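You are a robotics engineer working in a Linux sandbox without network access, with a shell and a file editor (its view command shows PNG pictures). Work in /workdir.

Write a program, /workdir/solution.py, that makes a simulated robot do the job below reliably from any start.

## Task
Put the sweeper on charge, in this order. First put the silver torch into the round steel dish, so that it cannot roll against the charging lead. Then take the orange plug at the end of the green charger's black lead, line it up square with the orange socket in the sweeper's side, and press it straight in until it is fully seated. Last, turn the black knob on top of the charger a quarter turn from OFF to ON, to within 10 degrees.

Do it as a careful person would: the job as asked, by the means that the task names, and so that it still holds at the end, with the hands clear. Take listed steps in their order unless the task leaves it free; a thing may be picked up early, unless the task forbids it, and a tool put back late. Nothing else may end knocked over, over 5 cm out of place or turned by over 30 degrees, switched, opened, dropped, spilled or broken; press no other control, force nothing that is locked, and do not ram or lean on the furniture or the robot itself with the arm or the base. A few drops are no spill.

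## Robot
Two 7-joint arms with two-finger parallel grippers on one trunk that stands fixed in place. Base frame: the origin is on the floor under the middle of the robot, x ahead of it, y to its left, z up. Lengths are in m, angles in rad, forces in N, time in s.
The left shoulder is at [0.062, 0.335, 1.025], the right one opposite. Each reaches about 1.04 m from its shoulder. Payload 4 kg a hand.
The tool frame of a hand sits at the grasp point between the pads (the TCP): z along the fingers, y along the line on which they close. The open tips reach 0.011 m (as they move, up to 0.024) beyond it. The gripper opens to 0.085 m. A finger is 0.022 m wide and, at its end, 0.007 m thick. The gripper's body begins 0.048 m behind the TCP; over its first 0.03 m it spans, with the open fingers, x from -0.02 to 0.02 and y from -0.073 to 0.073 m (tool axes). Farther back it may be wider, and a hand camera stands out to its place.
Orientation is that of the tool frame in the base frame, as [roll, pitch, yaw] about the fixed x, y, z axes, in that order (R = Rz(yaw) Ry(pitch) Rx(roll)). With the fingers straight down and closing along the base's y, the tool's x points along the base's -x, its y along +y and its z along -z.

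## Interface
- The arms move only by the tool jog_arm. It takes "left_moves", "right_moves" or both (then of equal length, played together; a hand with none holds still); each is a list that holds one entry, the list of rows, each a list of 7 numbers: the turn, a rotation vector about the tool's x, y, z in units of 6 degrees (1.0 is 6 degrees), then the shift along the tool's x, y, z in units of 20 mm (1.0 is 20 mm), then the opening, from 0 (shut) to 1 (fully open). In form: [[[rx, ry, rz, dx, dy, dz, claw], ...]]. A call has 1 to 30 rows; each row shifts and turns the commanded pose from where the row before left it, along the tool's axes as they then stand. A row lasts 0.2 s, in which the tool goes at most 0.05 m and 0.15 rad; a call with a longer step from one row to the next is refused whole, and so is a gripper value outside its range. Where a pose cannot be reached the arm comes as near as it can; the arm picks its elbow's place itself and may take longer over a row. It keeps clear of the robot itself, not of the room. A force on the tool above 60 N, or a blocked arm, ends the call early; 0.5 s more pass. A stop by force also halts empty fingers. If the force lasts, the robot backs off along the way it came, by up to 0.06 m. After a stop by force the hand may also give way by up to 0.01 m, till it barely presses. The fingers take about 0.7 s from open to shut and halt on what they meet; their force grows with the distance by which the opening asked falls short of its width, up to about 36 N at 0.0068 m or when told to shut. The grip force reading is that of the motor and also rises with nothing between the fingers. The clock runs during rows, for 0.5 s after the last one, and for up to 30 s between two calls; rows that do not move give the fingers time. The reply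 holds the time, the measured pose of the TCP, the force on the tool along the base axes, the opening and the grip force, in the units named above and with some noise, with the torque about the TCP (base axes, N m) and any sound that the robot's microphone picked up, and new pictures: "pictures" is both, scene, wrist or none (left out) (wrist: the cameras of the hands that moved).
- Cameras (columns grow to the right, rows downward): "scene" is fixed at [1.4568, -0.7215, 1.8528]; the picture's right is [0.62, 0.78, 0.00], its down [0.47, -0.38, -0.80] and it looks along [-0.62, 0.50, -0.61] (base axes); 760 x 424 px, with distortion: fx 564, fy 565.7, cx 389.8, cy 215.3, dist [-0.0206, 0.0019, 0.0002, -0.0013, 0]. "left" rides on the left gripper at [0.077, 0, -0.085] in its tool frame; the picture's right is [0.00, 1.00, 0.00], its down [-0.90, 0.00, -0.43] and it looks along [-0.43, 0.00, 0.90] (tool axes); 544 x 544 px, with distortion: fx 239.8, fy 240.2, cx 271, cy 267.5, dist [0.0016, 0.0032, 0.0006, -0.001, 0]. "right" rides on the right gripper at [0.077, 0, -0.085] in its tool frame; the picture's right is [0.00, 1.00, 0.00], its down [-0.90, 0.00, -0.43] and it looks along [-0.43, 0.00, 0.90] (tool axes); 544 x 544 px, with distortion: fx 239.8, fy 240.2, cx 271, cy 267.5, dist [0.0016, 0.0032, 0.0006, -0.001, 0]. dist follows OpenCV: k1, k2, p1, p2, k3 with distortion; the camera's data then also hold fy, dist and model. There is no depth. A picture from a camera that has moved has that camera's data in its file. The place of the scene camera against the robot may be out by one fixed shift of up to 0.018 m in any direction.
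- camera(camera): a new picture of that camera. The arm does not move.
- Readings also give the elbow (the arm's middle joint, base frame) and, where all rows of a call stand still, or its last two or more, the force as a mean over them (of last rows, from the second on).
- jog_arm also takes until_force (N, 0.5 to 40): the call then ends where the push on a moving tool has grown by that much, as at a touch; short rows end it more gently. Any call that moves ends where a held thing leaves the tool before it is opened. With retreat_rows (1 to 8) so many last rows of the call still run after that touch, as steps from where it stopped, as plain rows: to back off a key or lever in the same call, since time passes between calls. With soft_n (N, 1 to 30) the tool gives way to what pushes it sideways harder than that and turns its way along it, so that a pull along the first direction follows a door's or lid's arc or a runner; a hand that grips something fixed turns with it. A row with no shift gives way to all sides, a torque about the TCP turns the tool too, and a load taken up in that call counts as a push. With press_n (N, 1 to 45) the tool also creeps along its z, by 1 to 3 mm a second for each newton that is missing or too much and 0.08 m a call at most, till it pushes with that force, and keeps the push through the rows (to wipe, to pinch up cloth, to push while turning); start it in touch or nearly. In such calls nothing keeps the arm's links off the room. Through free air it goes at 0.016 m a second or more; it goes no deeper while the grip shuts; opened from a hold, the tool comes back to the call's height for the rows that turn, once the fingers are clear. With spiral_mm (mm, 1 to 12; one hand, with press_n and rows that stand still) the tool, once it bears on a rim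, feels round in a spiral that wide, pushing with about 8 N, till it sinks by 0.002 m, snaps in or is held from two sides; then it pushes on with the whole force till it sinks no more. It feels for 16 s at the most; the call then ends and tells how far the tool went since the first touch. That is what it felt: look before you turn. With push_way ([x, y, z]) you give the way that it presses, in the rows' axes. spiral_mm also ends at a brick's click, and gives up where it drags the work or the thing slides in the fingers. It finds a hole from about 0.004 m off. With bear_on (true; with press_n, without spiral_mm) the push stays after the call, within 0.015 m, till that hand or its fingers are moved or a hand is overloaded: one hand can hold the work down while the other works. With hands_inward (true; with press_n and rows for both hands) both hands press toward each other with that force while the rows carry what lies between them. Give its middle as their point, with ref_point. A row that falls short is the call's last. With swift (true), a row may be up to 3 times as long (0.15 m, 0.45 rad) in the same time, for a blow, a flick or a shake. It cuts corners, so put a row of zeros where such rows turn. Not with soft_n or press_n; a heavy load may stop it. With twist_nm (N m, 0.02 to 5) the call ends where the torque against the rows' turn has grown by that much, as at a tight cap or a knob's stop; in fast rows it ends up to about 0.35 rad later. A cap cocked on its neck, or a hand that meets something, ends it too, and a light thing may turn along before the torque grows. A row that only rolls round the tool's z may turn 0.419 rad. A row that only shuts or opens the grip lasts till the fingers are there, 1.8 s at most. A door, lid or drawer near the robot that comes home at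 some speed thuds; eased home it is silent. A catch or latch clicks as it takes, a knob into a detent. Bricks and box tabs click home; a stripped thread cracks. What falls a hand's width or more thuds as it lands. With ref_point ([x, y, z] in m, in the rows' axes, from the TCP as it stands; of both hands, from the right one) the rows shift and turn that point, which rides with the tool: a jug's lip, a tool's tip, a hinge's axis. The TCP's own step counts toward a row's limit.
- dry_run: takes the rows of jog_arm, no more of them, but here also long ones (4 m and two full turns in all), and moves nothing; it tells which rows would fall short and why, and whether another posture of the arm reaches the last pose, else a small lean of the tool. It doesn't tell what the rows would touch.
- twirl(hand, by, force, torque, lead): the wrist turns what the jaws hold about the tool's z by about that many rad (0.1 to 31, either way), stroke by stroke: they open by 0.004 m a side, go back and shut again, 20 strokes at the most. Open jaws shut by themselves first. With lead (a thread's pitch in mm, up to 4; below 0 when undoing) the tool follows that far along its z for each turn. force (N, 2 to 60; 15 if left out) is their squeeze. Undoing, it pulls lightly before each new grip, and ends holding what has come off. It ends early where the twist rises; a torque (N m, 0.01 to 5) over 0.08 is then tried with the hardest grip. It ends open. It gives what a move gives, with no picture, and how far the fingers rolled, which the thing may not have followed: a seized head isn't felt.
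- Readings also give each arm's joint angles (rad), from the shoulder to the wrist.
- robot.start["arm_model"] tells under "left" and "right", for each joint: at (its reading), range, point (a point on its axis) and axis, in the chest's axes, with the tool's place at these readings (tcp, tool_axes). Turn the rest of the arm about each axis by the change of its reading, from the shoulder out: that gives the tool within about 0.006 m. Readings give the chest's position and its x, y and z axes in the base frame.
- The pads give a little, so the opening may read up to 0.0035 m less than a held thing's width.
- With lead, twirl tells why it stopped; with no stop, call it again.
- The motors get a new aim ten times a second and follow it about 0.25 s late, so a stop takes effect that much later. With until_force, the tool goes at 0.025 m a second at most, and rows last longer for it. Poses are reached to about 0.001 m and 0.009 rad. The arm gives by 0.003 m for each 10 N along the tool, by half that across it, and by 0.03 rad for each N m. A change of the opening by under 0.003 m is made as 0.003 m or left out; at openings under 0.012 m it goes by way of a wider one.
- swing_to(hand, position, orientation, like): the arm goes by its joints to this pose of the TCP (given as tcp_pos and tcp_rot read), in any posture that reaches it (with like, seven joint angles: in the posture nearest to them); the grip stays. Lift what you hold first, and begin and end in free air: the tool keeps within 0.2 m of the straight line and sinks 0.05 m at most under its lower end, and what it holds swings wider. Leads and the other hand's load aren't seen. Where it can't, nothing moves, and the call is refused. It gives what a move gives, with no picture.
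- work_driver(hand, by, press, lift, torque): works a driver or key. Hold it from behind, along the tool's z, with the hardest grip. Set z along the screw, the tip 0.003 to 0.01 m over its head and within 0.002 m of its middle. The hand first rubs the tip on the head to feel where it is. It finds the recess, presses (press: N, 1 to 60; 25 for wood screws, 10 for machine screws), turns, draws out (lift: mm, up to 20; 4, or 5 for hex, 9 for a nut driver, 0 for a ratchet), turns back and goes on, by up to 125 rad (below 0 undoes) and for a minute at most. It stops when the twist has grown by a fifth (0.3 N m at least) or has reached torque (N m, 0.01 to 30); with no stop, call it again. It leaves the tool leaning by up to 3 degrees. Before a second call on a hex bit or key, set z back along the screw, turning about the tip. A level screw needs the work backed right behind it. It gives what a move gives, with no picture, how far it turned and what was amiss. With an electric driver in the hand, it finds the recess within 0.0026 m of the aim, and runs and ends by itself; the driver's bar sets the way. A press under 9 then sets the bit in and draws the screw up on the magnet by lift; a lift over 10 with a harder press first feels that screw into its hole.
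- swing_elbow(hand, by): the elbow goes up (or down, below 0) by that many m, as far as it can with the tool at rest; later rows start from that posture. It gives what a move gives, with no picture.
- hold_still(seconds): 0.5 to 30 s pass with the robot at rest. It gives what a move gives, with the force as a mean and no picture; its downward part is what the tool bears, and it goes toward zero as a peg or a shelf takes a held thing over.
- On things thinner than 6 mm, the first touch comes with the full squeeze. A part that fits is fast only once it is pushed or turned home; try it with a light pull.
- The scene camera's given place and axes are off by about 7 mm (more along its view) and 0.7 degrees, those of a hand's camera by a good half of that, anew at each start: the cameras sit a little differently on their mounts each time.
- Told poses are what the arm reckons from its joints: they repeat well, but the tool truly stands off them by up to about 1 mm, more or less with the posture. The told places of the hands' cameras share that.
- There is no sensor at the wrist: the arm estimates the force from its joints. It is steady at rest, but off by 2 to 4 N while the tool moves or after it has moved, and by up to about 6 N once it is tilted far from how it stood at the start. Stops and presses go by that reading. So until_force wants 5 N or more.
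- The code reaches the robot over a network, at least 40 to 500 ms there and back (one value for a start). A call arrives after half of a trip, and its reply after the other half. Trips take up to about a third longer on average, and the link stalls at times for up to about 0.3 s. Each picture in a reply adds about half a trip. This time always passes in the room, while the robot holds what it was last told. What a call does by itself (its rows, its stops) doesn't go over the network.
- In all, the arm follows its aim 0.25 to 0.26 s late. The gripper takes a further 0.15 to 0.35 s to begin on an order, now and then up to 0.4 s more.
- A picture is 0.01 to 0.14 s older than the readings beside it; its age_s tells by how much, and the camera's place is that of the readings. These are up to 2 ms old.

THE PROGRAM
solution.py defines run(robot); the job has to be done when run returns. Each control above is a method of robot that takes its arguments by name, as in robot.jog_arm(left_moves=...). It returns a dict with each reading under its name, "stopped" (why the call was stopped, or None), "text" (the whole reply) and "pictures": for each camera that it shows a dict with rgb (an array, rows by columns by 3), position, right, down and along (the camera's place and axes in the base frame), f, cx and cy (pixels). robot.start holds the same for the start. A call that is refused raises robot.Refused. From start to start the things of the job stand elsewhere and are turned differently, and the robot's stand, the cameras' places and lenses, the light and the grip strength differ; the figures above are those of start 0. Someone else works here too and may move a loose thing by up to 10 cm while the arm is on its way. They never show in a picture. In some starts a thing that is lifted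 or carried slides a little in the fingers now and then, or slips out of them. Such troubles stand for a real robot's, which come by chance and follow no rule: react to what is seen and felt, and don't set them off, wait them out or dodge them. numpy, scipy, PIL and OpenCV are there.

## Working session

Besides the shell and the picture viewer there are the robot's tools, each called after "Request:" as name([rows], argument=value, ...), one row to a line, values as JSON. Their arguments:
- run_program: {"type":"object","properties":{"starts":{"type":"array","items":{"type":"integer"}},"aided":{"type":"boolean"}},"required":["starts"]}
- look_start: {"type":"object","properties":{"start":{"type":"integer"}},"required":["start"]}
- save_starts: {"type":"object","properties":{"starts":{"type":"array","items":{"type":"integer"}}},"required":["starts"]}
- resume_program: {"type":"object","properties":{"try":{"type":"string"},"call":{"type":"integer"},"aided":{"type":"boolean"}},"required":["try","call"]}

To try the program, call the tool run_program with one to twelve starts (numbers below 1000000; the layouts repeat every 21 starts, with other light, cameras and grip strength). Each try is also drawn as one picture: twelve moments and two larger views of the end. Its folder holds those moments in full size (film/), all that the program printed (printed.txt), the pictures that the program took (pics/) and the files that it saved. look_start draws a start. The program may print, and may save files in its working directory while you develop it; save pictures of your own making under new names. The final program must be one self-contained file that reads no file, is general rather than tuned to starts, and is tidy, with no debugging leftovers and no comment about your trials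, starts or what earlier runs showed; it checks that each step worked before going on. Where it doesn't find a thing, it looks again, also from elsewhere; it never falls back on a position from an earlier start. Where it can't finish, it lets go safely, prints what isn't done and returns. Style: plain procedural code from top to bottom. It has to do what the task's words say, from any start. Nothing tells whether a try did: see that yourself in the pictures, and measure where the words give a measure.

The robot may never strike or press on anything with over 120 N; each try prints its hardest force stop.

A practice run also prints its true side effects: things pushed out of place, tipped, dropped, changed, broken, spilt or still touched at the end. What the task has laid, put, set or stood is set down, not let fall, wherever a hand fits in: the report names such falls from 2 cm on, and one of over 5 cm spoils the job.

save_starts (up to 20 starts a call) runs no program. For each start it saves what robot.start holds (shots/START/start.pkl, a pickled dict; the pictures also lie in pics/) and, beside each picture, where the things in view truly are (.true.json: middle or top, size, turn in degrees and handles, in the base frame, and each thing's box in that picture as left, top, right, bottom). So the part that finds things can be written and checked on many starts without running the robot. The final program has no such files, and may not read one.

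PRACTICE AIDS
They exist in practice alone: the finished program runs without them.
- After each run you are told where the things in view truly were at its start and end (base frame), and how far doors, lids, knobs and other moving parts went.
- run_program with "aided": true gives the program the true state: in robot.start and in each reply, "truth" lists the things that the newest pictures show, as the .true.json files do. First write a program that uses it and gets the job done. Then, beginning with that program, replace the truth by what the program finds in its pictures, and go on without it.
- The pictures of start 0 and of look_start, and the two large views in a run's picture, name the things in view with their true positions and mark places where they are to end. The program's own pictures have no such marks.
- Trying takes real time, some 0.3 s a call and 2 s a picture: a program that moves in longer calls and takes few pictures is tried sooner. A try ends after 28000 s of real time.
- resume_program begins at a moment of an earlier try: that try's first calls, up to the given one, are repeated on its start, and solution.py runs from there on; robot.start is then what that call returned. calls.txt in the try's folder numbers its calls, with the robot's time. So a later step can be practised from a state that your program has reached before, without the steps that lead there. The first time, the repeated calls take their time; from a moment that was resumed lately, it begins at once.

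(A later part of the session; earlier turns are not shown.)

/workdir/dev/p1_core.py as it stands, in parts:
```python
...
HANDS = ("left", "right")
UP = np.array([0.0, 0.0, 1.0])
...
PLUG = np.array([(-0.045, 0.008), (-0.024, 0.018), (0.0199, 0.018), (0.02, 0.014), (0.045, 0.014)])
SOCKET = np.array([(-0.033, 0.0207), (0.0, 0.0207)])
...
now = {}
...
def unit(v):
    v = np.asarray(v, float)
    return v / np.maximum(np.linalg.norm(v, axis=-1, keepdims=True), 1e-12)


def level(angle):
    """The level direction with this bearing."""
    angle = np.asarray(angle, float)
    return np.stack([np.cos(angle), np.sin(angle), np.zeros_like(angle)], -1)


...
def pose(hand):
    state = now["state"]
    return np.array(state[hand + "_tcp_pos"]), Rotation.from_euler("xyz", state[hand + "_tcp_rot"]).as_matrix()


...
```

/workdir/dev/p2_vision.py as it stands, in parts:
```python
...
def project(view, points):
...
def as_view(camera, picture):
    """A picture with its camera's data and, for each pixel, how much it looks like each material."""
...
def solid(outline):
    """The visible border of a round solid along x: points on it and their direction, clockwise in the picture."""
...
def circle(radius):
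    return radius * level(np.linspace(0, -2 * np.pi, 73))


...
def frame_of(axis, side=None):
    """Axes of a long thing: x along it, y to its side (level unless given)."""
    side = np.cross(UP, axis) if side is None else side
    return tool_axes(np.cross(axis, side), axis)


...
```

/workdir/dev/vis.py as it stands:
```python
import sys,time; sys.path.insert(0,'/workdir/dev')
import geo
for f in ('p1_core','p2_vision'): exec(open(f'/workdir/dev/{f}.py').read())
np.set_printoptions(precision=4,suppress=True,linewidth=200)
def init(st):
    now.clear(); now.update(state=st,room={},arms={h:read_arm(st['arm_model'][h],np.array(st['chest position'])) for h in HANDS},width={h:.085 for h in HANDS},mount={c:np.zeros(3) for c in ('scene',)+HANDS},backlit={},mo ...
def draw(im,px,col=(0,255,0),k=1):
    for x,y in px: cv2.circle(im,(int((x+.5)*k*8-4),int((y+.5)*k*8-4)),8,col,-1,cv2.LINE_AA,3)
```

```bash
cd /workdir; cat runs/010_start2/printed.txt | cut -c1-260; ls runs/010_start2 runs/010_start2/pics; cat dev/geo.py | head -60
```

```text
       see charger scene 0.74 [0.4133 0.1472 1.    ] 0 err [  9.3  -7.8 -10. ]
       see charger right 0.29 [ 0.228 -0.324  1.   ] 142 err [-176. -479.  -10.]
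       see charger left 0.82 [0.4032 0.1545 1.    ] 0 err [ -0.8  -0.5 -10. ]
       see socket scene 0.73 [0.0734 0.6725 0.8712] 0 err [ 8.4 -2.5  0.2]
       see socket right -0.30 [-0.1666  0.636   0.871 ] 0 err [-231.6  -39.     0. ]
       see socket left 0.96 [0.0628 0.6741 0.8709] 0 err [-2.2 -0.9 -0.1]
       see dish scene 1.05 [0.6761 0.6489 0.942 ] 0 err [14.1 -6.1 21. ]
       see dish right -0.24 [0.6005 0.5188 0.942 ] 0 err [ -61.5 -136.2   21. ]
       see dish left -0.03 [0.6725 0.4988 0.942 ] 0 err [  10.5 -156.2   21. ]
       see torch scene 0.94 [0.6893 0.4881 0.919 ] 26 err [14.3 -8.9 -3. ] yaw 0.2 tilt 0
       see torch right 0.07 [0.6189 0.1992 0.919 ] -60 err [ -56.1 -297.8   -3. ] yaw -86.0 tilt 0
       see torch left 0.93 [0.6651 0.4923 0.919 ] 27 err [-9.9 -4.7 -3. ] yaw 1.1 tilt 0
       see plug scene 0.86 [0.372  0.5596 0.918 ] 89 err [12.  -5.4  0. ] yaw -1.0 tilt 90
       see plug right -0.30 [0.2645 0.2988 0.918 ] 0 err [ -95.5 -266.2    0. ] yaw -90.0 tilt 90
       see plug left 0.93 [0.3583 0.5631 0.918 ] 90 err [-1.7 -1.9 -0. ] yaw 0.1 tilt 90
   9.9 snap 1 left look_at ('mount', array([ 0.0032,  0.0029, -0.0028]), 1.0)
       see dish left 0.97 [0.6588 0.6544 0.942 ] 0 err [-3.2 -0.6 21. ]
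       see torch left 0.96 [0.6715 0.4947 0.919 ] 27 err [-3.5 -2.3 -3. ] yaw 1.1 tilt 0
   9.9 plan {'hand': 'left', 'q': array([-0.229,  0.508, -0.021,  1.205,  0.102,  1.119, -0.292]), 'ease': np.float64(0.74), 'score': np.float64(0.57), 'grip': array([0.006, 0.262, 0.01 , 1.   ]), 'skew': np.float64(0.0), 'roll': np.float64(0.0), 'lay_roll': n
  20.2 snap 2 left take
       see torch left 0.97 [0.6723 0.4947 0.919 ] 27 err [-2.7 -2.3 -3. ] yaw 1.1 tilt 0
  24.3 snap 3 left take
       see torch left 0.96 [0.672  0.4951 0.919 ] 26 err [-3.  -1.9 -3. ] yaw 0.3 tilt 0
  29.0   jog left 12 {'until_force': 9} [0.676  0.4972 0.9336] F [ 1.8  0.6 -0.4] w 0.0564 None []
  32.0 took torch 0.0296 [0.6761 0.4969 0.9344]
  33.9 snap 4 left lay_torch
      TRUE torch {'centre': [0.675, 0.497, 0.978], 'yaw': 26.0, 'tilt': 0, 'foot_top_z': [0.955, 1.0], '_n': 4} tcp [0.6765 0.4974 0.9897]
       see dish left 0.72 [0.6623 0.6521 0.942 ] 0 err [ 0.3 -2.9 21. ]
  37.4 snap 5 left lay_torch
      TRUE torch {'centre': [0.642, 0.642, 0.979], 'yaw': 29.0, 'tilt': 3, 'foot_top_z': [0.952, 1.006], '_n': 5} tcp [0.6444 0.6417 0.9908]
       see dish left 0.58 [0.6616 0.6545 0.942 ] 0 err [-0.4 -0.5 21. ]
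  41.1   jog left 13 {'until_force': 7} [0.648  0.6436 0.9684] F [0.2 0.1 1.9] w 0.0296 None []
  43.3   jog left 12 {'until_force': 5} [0.6483 0.644  0.9634] F [ 1.4  1.3 -1.2] w 0.0296 stopped in row 7 (left hand): the force on the tool changed by as much as was asked; the commanded pose now li []
  51.3 snap 6 left look_at ('mount', array([ 0.0032,  0.0029, -0.0028]), 1.0)
       see dish left 0.87 [0.6616 0.6525 0.942 ] 0 err [-0.4 -2.5 21. ]
  51.3 DONE stow_torch {'centre': [0.643, 0.642, 0.952], 'yaw': 29.0, 'tilt': 13, 'foot_top_z': [0.911, 0.992], '_n': 6}
  51.3 plan {'hand': 'left', 'q': array([ 0.214,  0.109,  0.062,  2.078,  0.775,  1.215, -2.105]), 'ease': np.float64(0.552), 'score': np.float64(0.394), 'lean': np.float64(0.733), 'heading': np.float64(2.532), 'way': np.int64(1)}
  60.0 snap 7 left take
       see plug left 0.99 [0.3599 0.5642 0.918 ] 90 err [-0.1 -0.8  0. ] yaw 0.3 tilt 90
  64.0 snap 8 left take
       see plug left 1.00 [0.36   0.5636 0.9181] 90 err [ 0.  -1.4  0.1] yaw 0.3 tilt 90
  68.3   jog left 11 {'until_force': 9} [0.3598 0.5488 0.9283] F [-0.5  0.4  0.3] w 0.06 None []
  72.0 took plug 0.0368 [0.3598 0.5485 0.9283]
  74.0 snap 9 left plug_in
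       held [0.0039 0.0007 0.0182] lean 40.5 y 0.003 mid [0.3601 0.5635 0.9689] true {'centre': [0.36, 0.565, 0.969], 'yaw': 0.0, 'tilt': 91, 'foot_top_z': [0.95, 0.989], '_n': 9}
  83.9 snap 10 left line_up
       held [0.0043 0.0005 0.0175] lean 45.9 y 0.000 mid [0.0648 0.6732 0.9563] true {'centre': [0.066, 0.674, 0.955], 'yaw': -126.0, 'tilt': 13, 'foot_top_z': [0.907, 1.003], '_n': 10}
       socket [0.0621 0.6745 0.8681] 0.64
  85.6 snap 11 left line_up
       held [0.0048 0.0006 0.0174] lean 48.9 y -0.000 mid [0.0618 0.6744 0.934 ] true {'centre': [0.063, 0.676, 0.933], 'yaw': -125.0, 'tilt': 8, 'foot_top_z': [0.886, 0.98], '_n': 11}
       socket [0.0612 0.6751 0.8673] 0.62
  87.2 snap 12 left line_up
       held [0.006  0.0004 0.0185] lean 53.2 y -0.005 mid [0.0621 0.6748 0.9193] true {'centre': [0.063, 0.676, 0.92], 'yaw': -125.0, 'tilt': 5, 'foot_top_z': [0.873, 0.966], '_n': 12}
       socket [0.0609 0.6751 0.8673] 0.54
  90.9   jog left 14 {'until_force': 5} [0.0668 0.6724 0.9328] F [-0.6  0.  -2.7] w 0.0368 stopped in row 5 (left hand): the force on the tool changed by as much as was asked; the commanded pose now li []
  95.1   jog left 14 {'until_force': 5} [0.0656 0.6732 0.9328] F [ 0.   0.1 -2.3] w 0.0368 stopped in row 6 (left hand): the force on the tool changed by as much as was asked; the commanded pose now li []
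  99.5   jog left 14 {'until_force': 5} [0.0686 0.6708 0.9325] F [ 0.3  0.6 -0.8] w 0.0368 stopped in row 6 (left hand): the force on the tool changed by as much as was asked; the commanded pose now li []
 103.7   jog left 14 {'until_force': 5} [0.0649 0.671  0.9332] F [ 0.7 -0.2 -0.6] w 0.0368 stopped in row 5 (left hand): the force on the tool changed by as much as was asked; the commanded pose now li []
 107.9   jog left 14 {'until_force': 5} [0.0683 0.6722 0.9326] F [-0.4 -0.3 -0.8] w 0.0368 stopped in row 5 (left hand): the force on the tool changed by as much as was asked; the commanded pose now li []
 112.1   jog left 14 {'until_force': 5} [0.0672 0.6735 0.9329] F [ 0.2 -0.4 -0.6] w 0.0368 stopped in row 6 (left hand): the force on the tool changed by as much as was asked; the commanded pose now li []
 116.3   jog left 14 {'until_force': 5} [0.066  0.6703 0.9332] F [ 0.1 -0.1 -1.3] w 0.0368 stopped in row 5 (left hand): the force on the tool changed by as much as was asked; the commanded pose now li []
 120.4   jog left 14 {'until_force': 5} [0.0643 0.6737 0.9332] F [-0.5  0.2 -0.6] w 0.0368 stopped in row 5 (left hand): the force on the tool changed by as much as was asked; the commanded pose now li []
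 124.8   jog left 14 {'until_force': 5} [0.0696 0.6694 0.9326] F [ 0.9  0.3 -1.4] w 0.0368 stopped in row 5 (left hand): the force on the tool changed by as much as was asked; the commanded pose now li []
 126.1 enter_socket False depth -0.0083 [-0.2 -0.1 -2.1]
 126.1 plug_in TROUBLE the plug did not go in
Not done: the plug did not go in.
runs/010_start2:
calls.txt
film
film.png
pics
printed.txt
s01.pkl
s01.png
s02.pkl
s02.png
s03.pkl
s03.png
s04.pkl
s04.png
s05.pkl
s05.png
s06.pkl
s06.png
s07.pkl
s07.png
s08.pkl
s08.png
s09.pkl
s09.png
s10.pkl
s10.png
s11.pkl
s11.png
s12.pkl
s12.png
solution.py

runs/010_start2/pics:
000_left.json
000_left.png
000_right.json
000_right.png
000_scene.json
000_scene.png
004_left.json
004_left.png
007_left.json
007_left.png
010_left.json
010_left.png
018_left.json
018_left.png
021_left.json
021_left.png
030_left.json
030_left.png
034_left.json
034_left.png
038_left.json
038_left.png
046_left.json
046_left.png
051_left.json
051_left.png
053_left.json
053_left.png
056_left.json
056_left.png
import json,pickle,numpy as np,cv2
def truth(s):
    T={}
    for c in ('scene','left','right'):
        for t in json.load(open(f'/workdir/shots/{s}/pics/000_{c}.true.json'))['things']: T.setdefault(t['name'],t)
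    return T
def frame(s):
    t=truth(s%21)['orange charge socket']; th=np.radians(t['yaw'])
    R=np.array([[np.cos(th),-np.sin(th),0],[np.sin(th),np.cos(th),0],[0,0,1]])
    o=np.array(t['centre'])-0.013*R[:,1]; o[2]=0
    return R,o
def start(s): return pickle.load(open(f'/workdir/shots/{s}/start.pkl','rb'))
def ray(p,uv):
    K=np.array([[p['f'],0,p['cx']],[0,p['fy'],p['cy']],[0,0,1]])
    n=cv2.undistortPoints(np.array(uv,float).reshape(-1,1,2),K,np.array(p['dist'],float)).reshape(2)
    d=n[0]*np.array(p['right'])+n[1]*np.array(p['down'])+np.array(p['along']); return np.array(p['position']),d/np.linalg.norm(d)
def proj(p,X):
    K=np.array([[p['f'],0,p['cx']],[0,p['fy'],p['cy']],[0,0,1]])
    C=(np.atleast_2d(X)-np.array(p['position']))@np.array([p['right'],p['down'],p['along']]).T
    return cv2.projectPoints(C,np.zeros(3),np.zeros(3),K,np.array(p['dist'],float))[0].reshape(-1,2)
def wray(s,c,uv):
    R,o=frame(s); a,d=ray(start(s)['pictures'][c],uv); return R.T@(a-o),R.T@d
def tri(rays):
    A=sum(np.eye(3)-np.outer(d,d) for a,d in rays); b=sum((np.eye(3)-np.outer(d,d))@a for a,d in rays)
    x=np.linalg.solve(A,b); return x.round(3),[round(float(np.linalg.norm(np.cross(x-a,d))),3) for a,d in rays]
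def onplane(r,ax,val):
    a,d=r; return (a+d*(val-a[ax])/d[ax]).round(3)
def load(f):
    p=json.load(open(f.replace('.png','.json'))); p['rgb']=cv2.imread(f)[:,:,::-1].copy()
    for k in ('position','right','down','along','dist'): p[k]=np.array(p[k],float)
    return p
def ortho(p,c,ex,ey,half,res):
    g=np.arange(-half,half,res)+res/2
    X=np.asarray(c)+g[None,:,None]*np.asarray(ex)+g[:,None,None]*np.asarray(ey)
    uv=proj(p,X.reshape(-1,3)).reshape(len(g),len(g),2).astype(np.float32)
    im=cv2.remap(p['rgb'],uv[...,0],uv[...,1],cv2.INTER_CUBIC)[:,:,::-1].copy()
    return im
def grid(im,res,step=0.01):
    n=im.shape[0]; o=im.copy()
    for k in range(-20,21):
        x=int(round(n/2+k*step/res))
        if 0<=x<n: cv2.line(o,(x,0),(x,n),(255,255,0) if k else (0,0,255),1); cv2.line(o,(0,x),(n,x),(255,255,0) if k else (0,0,255),1)
    return cv2.addWeighted(o,0.3,im,0.7,0)
```

```bash
cd /workdir; cat runs/010_start0/printed.txt | cut -c1-300; ls runs/007_start0 runs/008_start0 runs/009_start0 | head -80
```

```text
       see charger scene 0.89 [ 0.45   -0.2295  1.    ] -45 err [-16.   17.5 -10. ]
       see charger right 0.89 [ 0.4661 -0.2469  1.    ] -45 err [  0.1   0.1 -10. ]
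       see charger left 0.89 [ 0.4682 -0.2496  1.    ] -45 err [  2.2  -2.6 -10. ]
       see socket scene 0.85 [0.5818 0.3775 0.8713] 0 err [-12.   16.7   0.3]
       see socket right 0.82 [0.5955 0.3616 0.8713] 0 err [1.7 0.8 0.3]
       see socket left 0.84 [0.5919 0.358  0.8713] 0 err [-1.9 -2.8  0.3]
       see dish scene 0.93 [0.9682 0.0124 0.942 ] 0 err [-0.8  9.4 21. ]
       see dish right 0.87 [0.9655 0.0027 0.942 ] 0 err [-3.5 -0.3 21. ]
       see dish left 0.21 [ 0.9388 -0.0101  0.942 ] 0 err [-30.2 -13.1  21. ]
       see torch scene 0.95 [ 0.8967 -0.1481  0.919 ] -56 err [-5.3  9.9 -3. ] yaw -0.4 tilt 0
       see torch right 0.82 [ 0.8999 -0.155   0.919 ] -57 err [-2.1  3.  -3. ] yaw -1.1 tilt 0
       see torch left 0.46 [0.8785 0.2969 0.919 ] -146 err [-23.5 454.9  -3. ] yaw -89.6 tilt 0
       see plug scene 0.79 [0.7152 0.0889 0.918 ] 46 err [-9.8 14.9  0. ] yaw 1.4 tilt 90
       see plug right -0.10 [0.7233 0.0514 0.918 ] 30 err [ -1.7 -22.6   0. ] yaw -15.0 tilt 90
       see plug left 0.82 [0.7253 0.0722 0.918 ] 45 err [ 0.3 -1.8  0. ] yaw 0.1 tilt 90
  10.2 snap 1 right look_at ('mount', array([-0.0009,  0.0017,  0.0062]), 0.99)
       see dish right 1.00 [0.966  0.0026 0.942 ] 0 err [-3.  -0.4 21. ]
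       see torch right 0.90 [ 0.8999 -0.1548  0.919 ] -57 err [-2.1  3.2 -3. ] yaw -0.5 tilt 0
  10.2 plan {'hand': 'left', 'q': array([ 0.285,  0.963,  0.082,  0.869, -1.058,  0.764,  1.319]), 'ease': np.float64(0.333), 'score': np.float64(-0.395), 'grip': array([-0.05 ,  0.925,  0.01 ,  1.   ]), 'skew': np.float64(0.0), 'roll': np.float64(0.0), 'lay_roll': np.float64(0.0), 'into_dish': True
  23.9 snap 2 left take
       see torch left 0.95 [ 0.9034 -0.1597  0.919 ] -55 err [ 1.4 -1.7 -3. ] yaw 1.0 tilt 0
  27.7 snap 3 left take
       see torch left 0.95 [ 0.9002 -0.1539  0.919 ] -56 err [-1.8  4.1 -3. ] yaw -0.1 tilt 0
  31.8   jog left 11 {'until_force': 9} [ 0.8716 -0.1112  0.9279] F [-1.7  1.5 -1.6] w 0.0563 None []
  34.8 took torch 0.0301 [ 0.8715 -0.1109  0.9275]
  36.6 snap 4 left lay_torch
      TRUE torch {'centre': [0.902, -0.159, 0.978], 'yaw': -57.0, 'tilt': 0, 'foot_top_z': [0.956, 1.001], '_n': 4} tcp [ 0.8714 -0.1119  0.9843]
       see dish left -0.05 [ 0.962  -0.0214  0.942 ] 0 err [ -7.  -24.4  21. ]
  39.9 snap 5 left lay_torch
      TRUE torch {'centre': [0.946, 0.006, 0.979], 'yaw': -11.0, 'tilt': 4, 'foot_top_z': [0.951, 1.006], '_n': 5} tcp [0.891  0.015  0.9882]
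       see dish left 0.75 [0.967  0.0039 0.942 ] 0 err [-2.   0.9 21. ]
  43.3   jog left 13 {'until_force': 7} [0.8965 0.016  0.9773] F [-0.6 -0.1 -0.6] w 0.0301 None []
  45.4   jog left 10 {'until_force': 5} [0.895  0.0147 0.97  ] F [ 0.8 -1.2 -0.3] w 0.0301 stopped in row 7 (left hand): the force on the tool changed by as much as was asked; the commanded pose now li []
  64.6 snap 6 right look_at ('mount', array([-0.0009,  0.0017,  0.0062]), 0.99)
       see dish right 0.87 [0.9664 0.0012 0.942 ] 0 err [-2.6 -1.8 21. ]
  64.6 DONE stow_torch {'centre': [0.946, 0.006, 0.952], 'yaw': -11.0, 'tilt': 13, 'foot_top_z': [0.911, 0.992], '_n': 6}
  64.6 plan {'hand': 'left', 'q': array([ 0.748,  0.941, -0.09 ,  0.672, -2.336, -1.555,  1.528]), 'ease': np.float64(0.687), 'score': np.float64(0.698), 'lean': np.float64(0.733), 'heading': np.float64(0.791), 'way': np.int64(-1)}
  90.5 snap 7 left take
       see plug left 1.03 [0.7244 0.0742 0.918 ] 46 err [-0.6  0.2  0. ] yaw 0.7 tilt 90
  90.5 take TROUBLE the left arm has no free way from where it stands
  90.5 plug_in TROUBLE the left arm has no free way from where it stands
Not done: the left arm has no free way from where it stands.
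runs/007_start0:
calls.txt
film
film.png
pics
printed.txt
solution.py

runs/008_start0:
calls.txt
film
film.png
pics
printed.txt
solution.py

runs/009_start0:
calls.txt
film
film.png
pics
printed.txt
solution.py
```

```bash
cd /workdir; cat > dev/rp.py <<'EOF'
import sys,pickle; sys.path.insert(0,'/workdir/dev')
exec(open('/workdir/dev/vis.py').read())
def load(run,n):
    d=pickle.load(open(f'/workdir/runs/{run}/s{n:02d}.pkl','rb'))
    now.clear(); now.update(d['now']); now['backlit']={}
    p=dict(d['picture']); p['rgb']=cv2.imread(f'/workdir/runs/{run}/s{n:02d}.png')[:,:,::-1].copy()
    ms=dict(now['mount_share']); now['mount_share']={h:2 for h in HANDS}
    v=as_view(d['camera'],p); v['rgb']=p['rgb']; now['mount_share']=ms
    v['truth']={t['name']:t for t in d['truth'] or []}; v['tag']=d['tag']
    return v
def crop(v,c,half,k,gain=1.0):
    x0,y0=int(c[0])-half,int(c[1])-half
    M=np.array([[k,0,-k*x0+(k-1)/2],[0,k,-k*y0+(k-1)/2]],float)
    im=cv2.warpAffine(v['rgb'][:,:,::-1],M,(2*half*k,2*half*k),flags=cv2.INTER_CUBIC)
    im=np.clip(im.astype(float)*gain,0,255).astype(np.uint8)
    return im,lambda px:(np.atleast_2d(px)@M[:,:2].T+M[:,2])
def dots(im,px,col=(0,255,0)):
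    for x,y in px: cv2.circle(im,(int(x*8),int(y*8)),7,col,-1,cv2.LINE_AA,3)
EOF
cat > /tmp/a.py <<'EOF'
exec(open('/workdir/dev/rp.py').read())
ims=[]
for n in (9,10,11,12):
    v=load('010_start2',n); print(v['truth'].get('orange charge plug'), v['truth'].get('orange charge socket'))
    im,f=crop(v,(272,270),110,4,1.6); ims.append(im)
cv2.imwrite('/tmp/o.png',np.vstack([np.hstack(ims[:2]),np.hstack(ims[2:])]))
EOF
python3 /tmp/a.py
```

```text
{'name': 'orange charge plug', 'centre': [0.36, 0.565, 0.969], 'size': [0.037, 0.037, 0.09], 'yaw': 0.0, 'tilt': 91, 'foot_top_z': [0.95, 0.989]} {'name': 'orange charge socket', 'centre': [0.065, 0.688, 0.859], 'size': [0.052, 0.078, 0.062], 'yaw': 0.0, 'tilt': 0, 'foot_top_z': [0.828, 0.89]}
{'name': 'orange charge plug', 'centre': [0.066, 0.674, 0.955], 'size': [0.037, 0.037, 0.09], 'yaw': -126.0, 'tilt': 13, 'foot_top_z': [0.907, 1.003]} {'name': 'orange charge socket', 'centre': [0.065, 0.688, 0.859], 'size': [0.052, 0.078, 0.062], 'yaw': 0.0, 'tilt': 0, 'foot_top_z': [0.828, 0.89]}
{'name': 'orange charge plug', 'centre': [0.063, 0.676, 0.933], 'size': [0.037, 0.037, 0.09], 'yaw': -125.0, 'tilt': 8, 'foot_top_z': [0.886, 0.98]} {'name': 'orange charge socket', 'centre': [0.065, 0.688, 0.859], 'size': [0.052, 0.078, 0.062], 'yaw': 0.0, 'tilt': 0, 'foot_top_z': [0.828, 0.89]}
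{'name': 'orange charge plug', 'centre': [0.063, 0.676, 0.92], 'size': [0.037, 0.037, 0.09], 'yaw': -125.0, 'tilt': 5, 'foot_top_z': [0.873, 0.966]} {'name': 'orange charge socket', 'centre': [0.065, 0.688, 0.859], 'size': [0.052, 0.078, 0.062], 'yaw': 0.0, 'tilt': 0, 'foot_top_z': [0.828, 0.89]}
```

View /tmp/o.png

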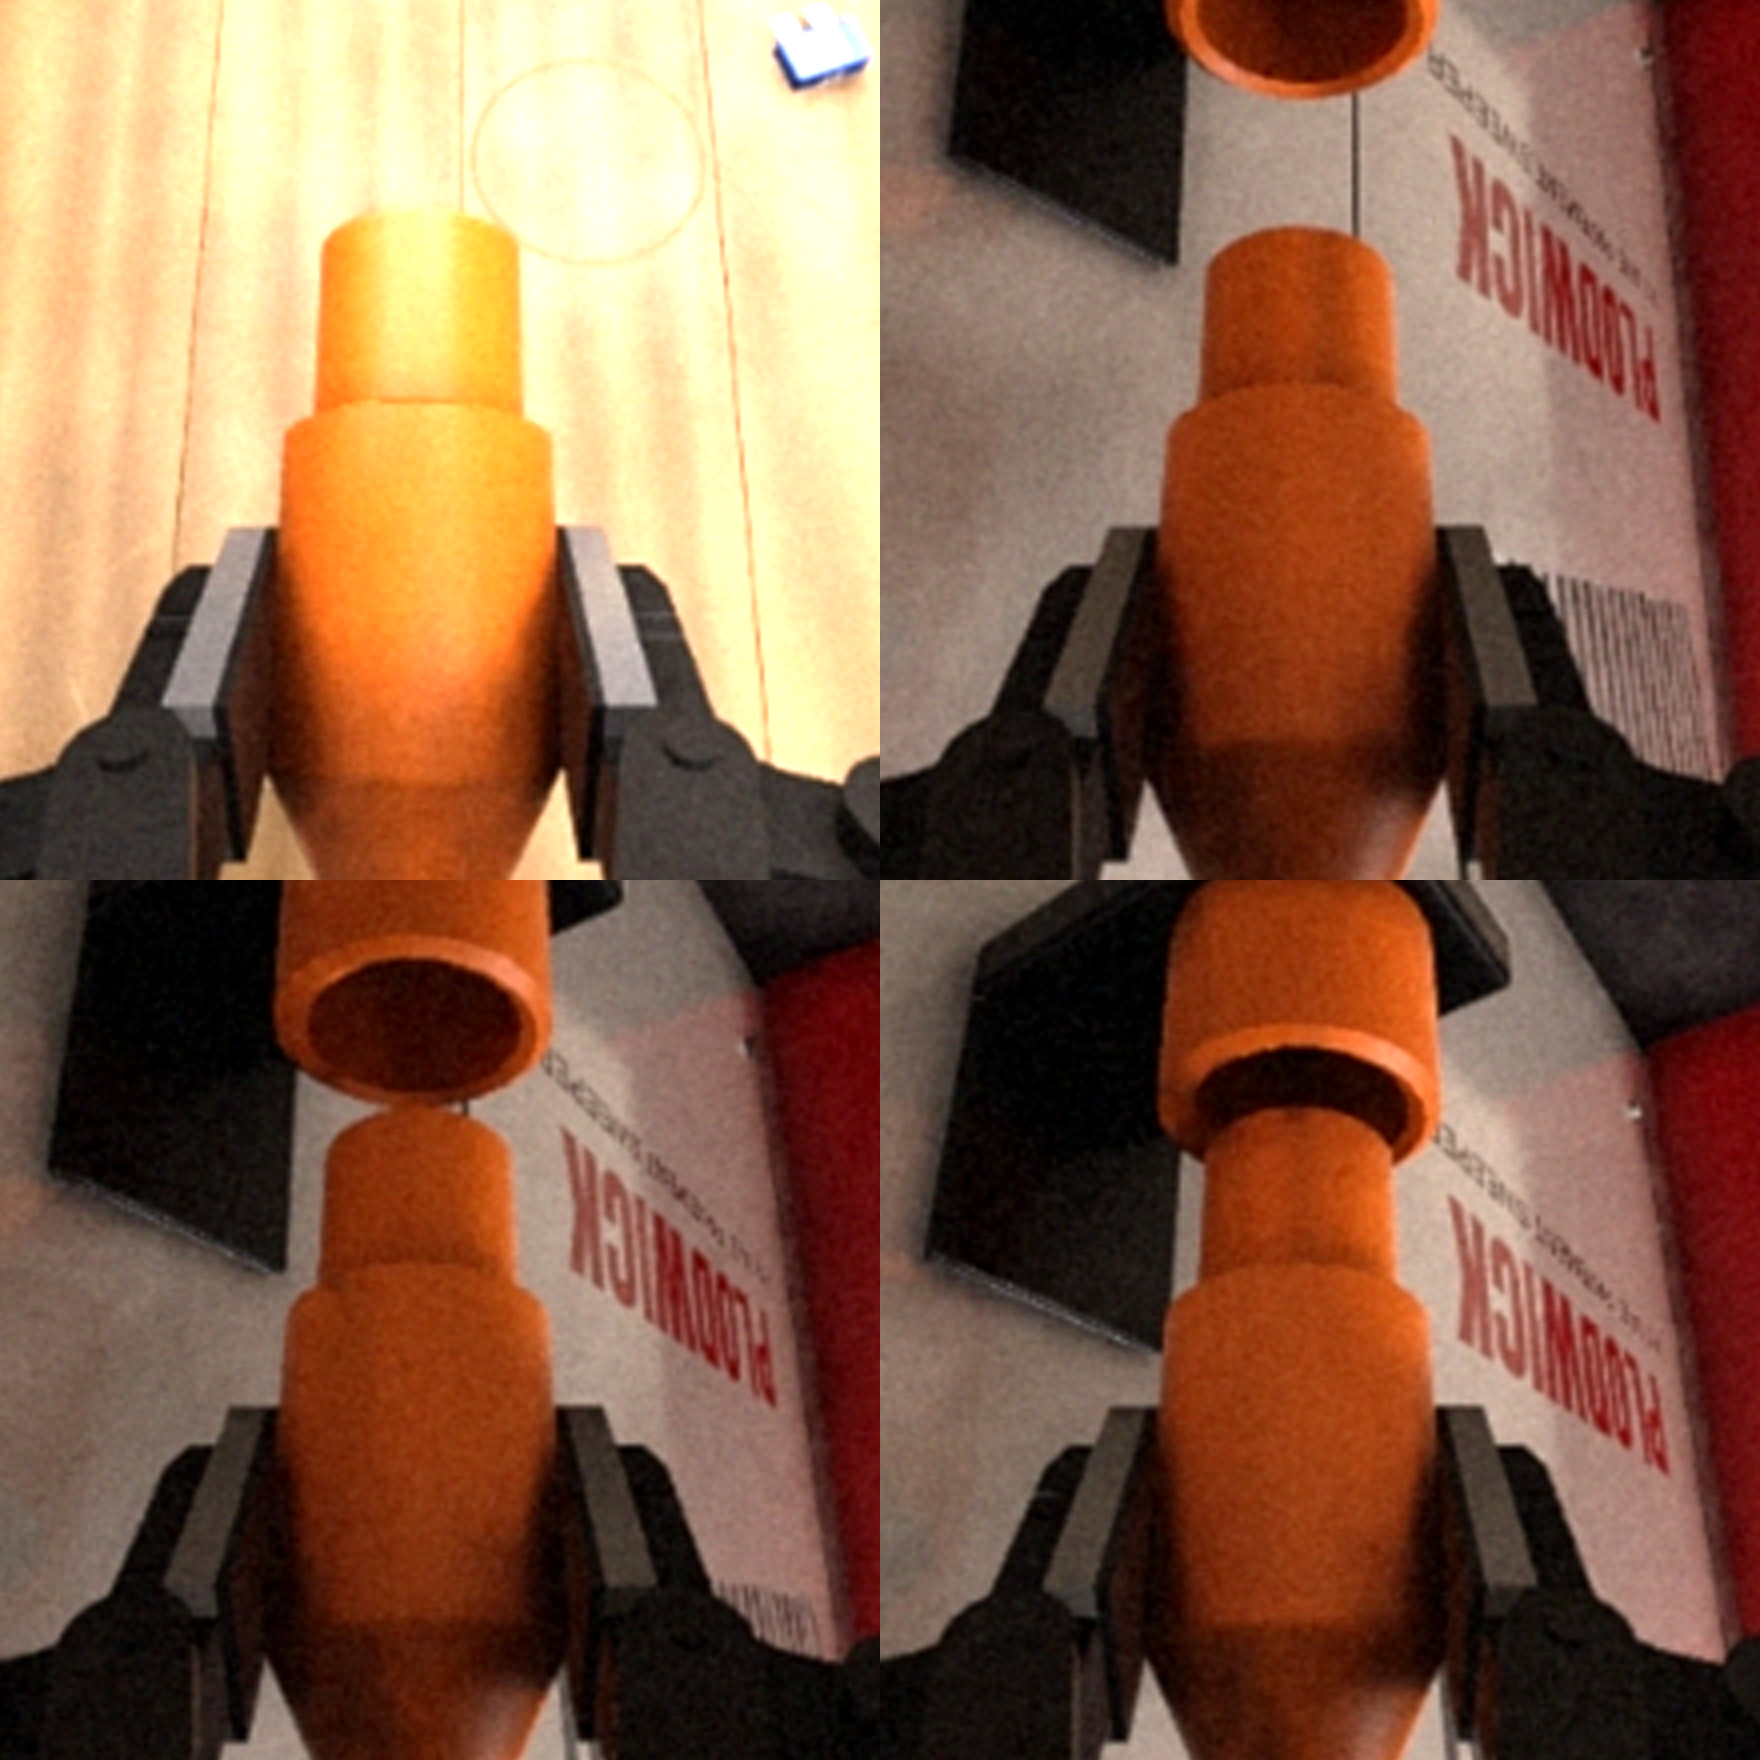

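```bash
cd /workdir; cat > /tmp/a.py <<'EOF'
exec(open('/workdir/dev/rp.py').read())
ims=[]
for n in (10,11,12):
    v=load('010_start2',n)
    rim=np.array([0.065,0.675,0.871])
    c=project(v,rim-0.008*UP)
    im,f=crop(v,c,48,9,1.8)
    R=frame_of(UP,level(0.0))
    pts,_=solid(SOCKET)(lambda p:project(v,rim+p@R.T))
    dots(im,f(project(v,rim+pts@R.T)))
    dots(im,f(project(v,rim+circle(0.0156))),(255,255,0))
    ims.append(im)
v=load('010_start2',9)
p,R=pose('left'); ax=unit([0,1,-0.017]); mid=np.array([0.36,0.565,0.969])
im,f=crop(v,(266,290),108,4,1.0)
F=frame_of(ax); pts,_=solid(PLUG)(lambda q:project(v,mid+q@F.T)); dots(im,f(project(v,mid+pts@F.T)),(255,0,0))
ims.append(im)
cv2.imwrite('/tmp/o.png',np.vstack([np.hstack(ims[:2]),np.hstack(ims[2:])]))
EOF
python3 /tmp/a.py
```

```text
(no output)
```

View /tmp/o.png

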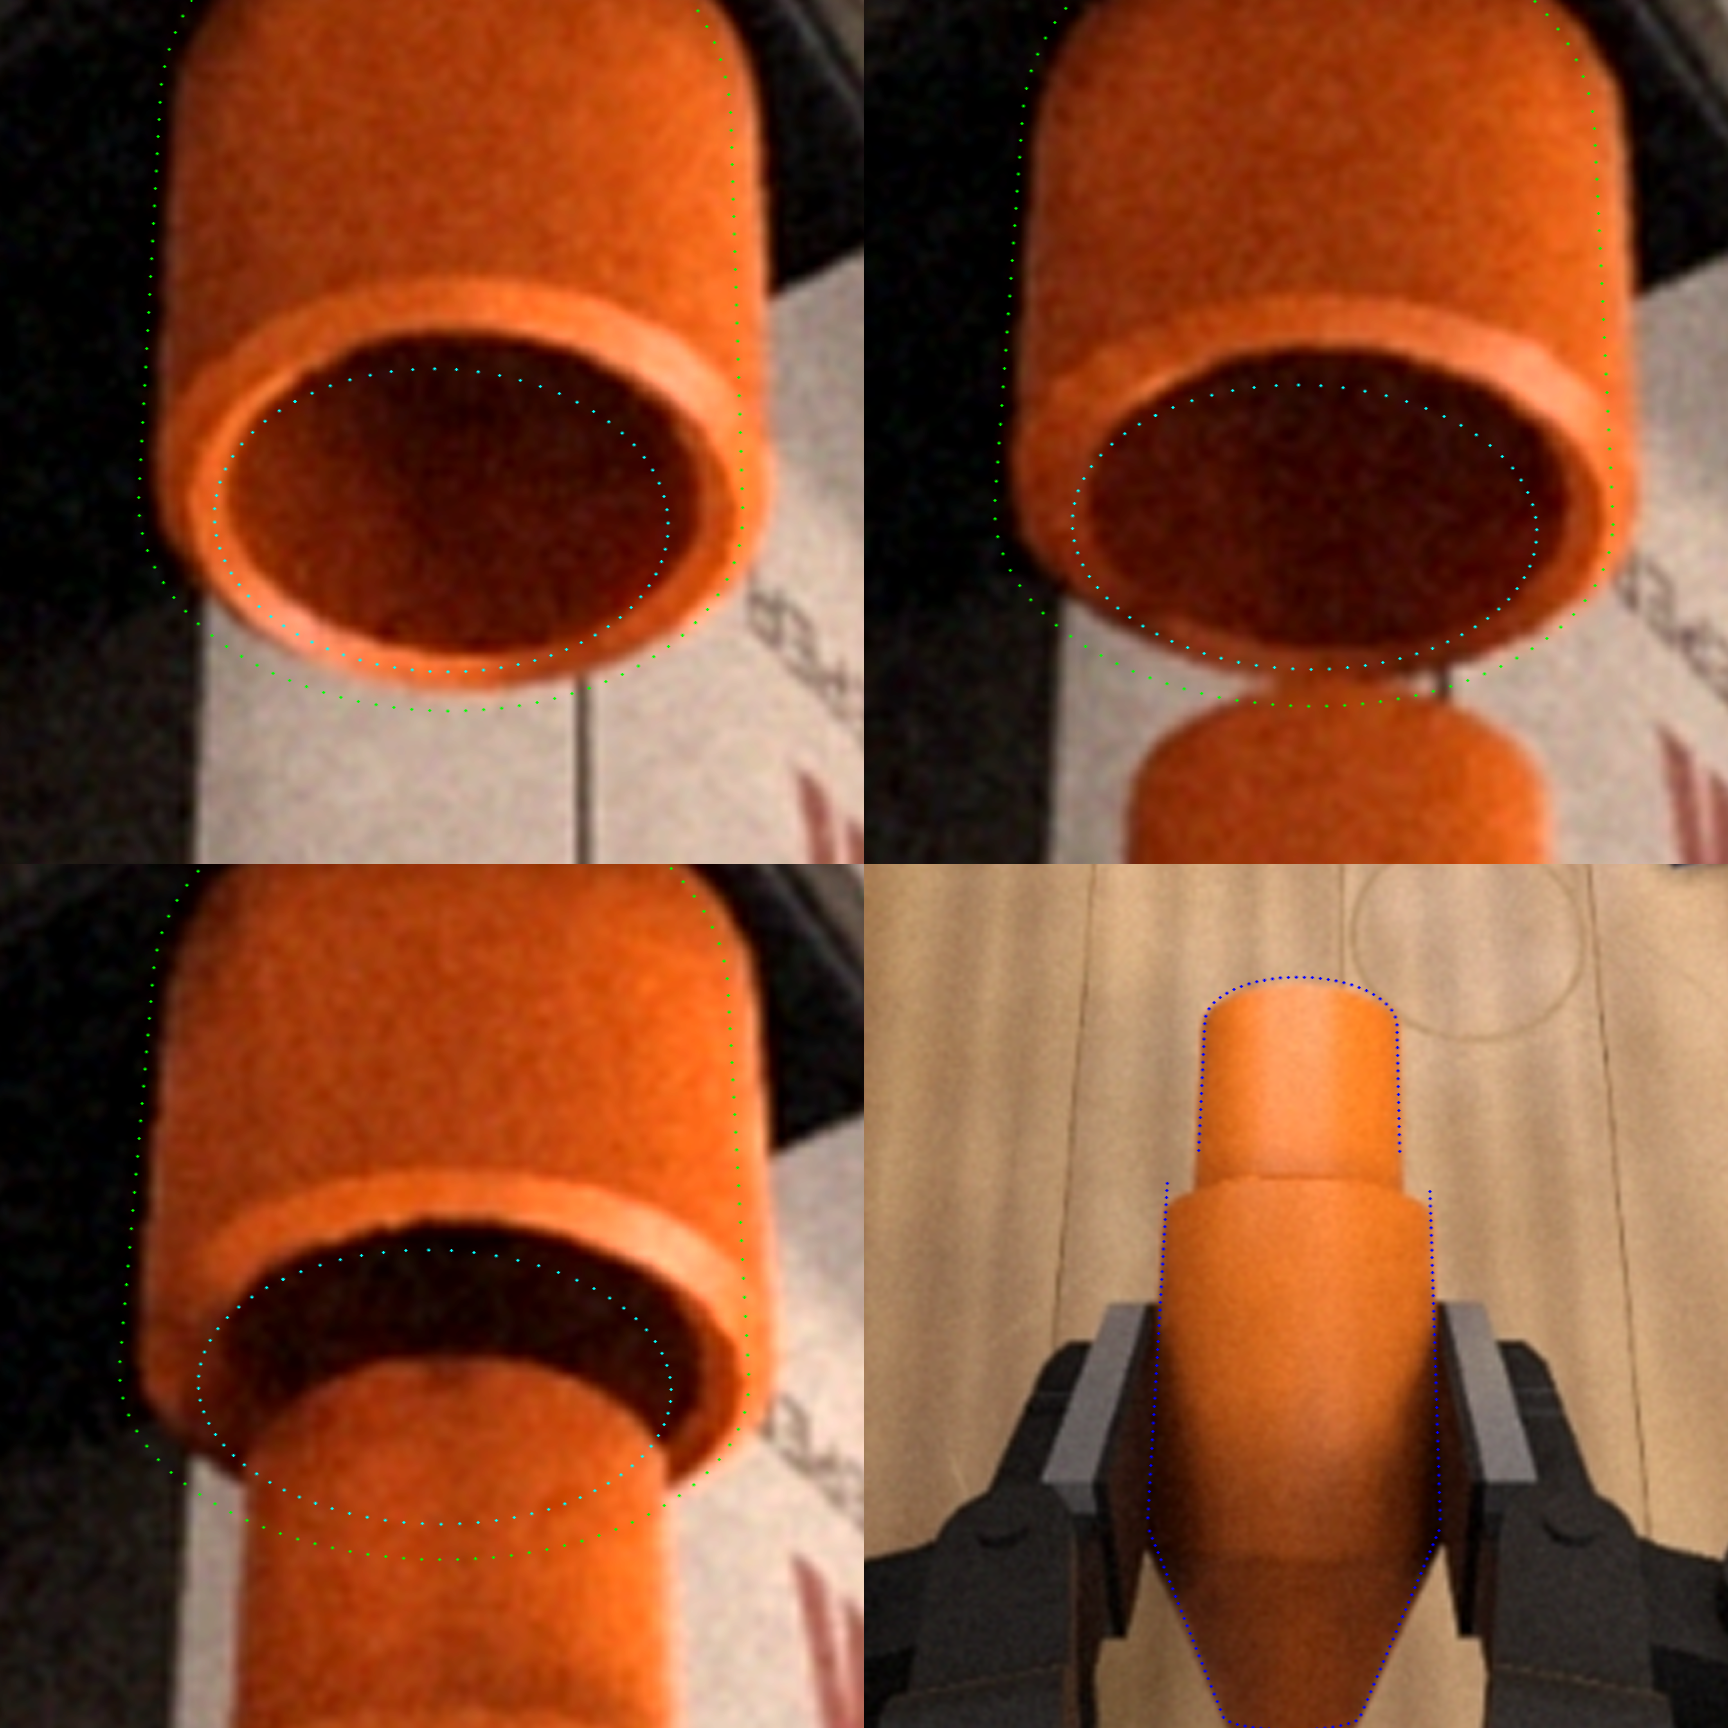

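```bash
cd /workdir; cat > /tmp/a.py <<'EOF'
exec(open('/workdir/dev/rp.py').read())
ims=[]
for n in (9,10):
    v=load('010_start2',n)
    im,f=crop(v,(266,370),80,5,1.6 if n==9 else 3)
    cs,_=cv2.findContours((v['clear']>.5).astype(np.uint8),cv2.RETR_LIST,cv2.CHAIN_APPROX_NONE)
    for c in cs: dots(im,f(c[::2,0]),(255,255,0))
    ims.append(im)
for n in (9,10):
    v=load('010_start2',n)
    r=v['rgb'].astype(float)+4
    x=np.log(cv2.GaussianBlur(r[...,0],(0,0),.7)/cv2.GaussianBlur(r[...,2],(0,0),.7))
    v['rgb']=np.dstack([np.clip(x*110,0,255)]*3).astype(np.uint8)
    im,f=crop(v,(266,320),133,3,1); ims.append(cv2.resize(im,(800,800)))
cv2.imwrite('/tmp/o.png',np.vstack([np.hstack(ims[:2]),np.hstack(ims[2:])]))
EOF
python3 /tmp/a.py
```

```text
(no output)
```

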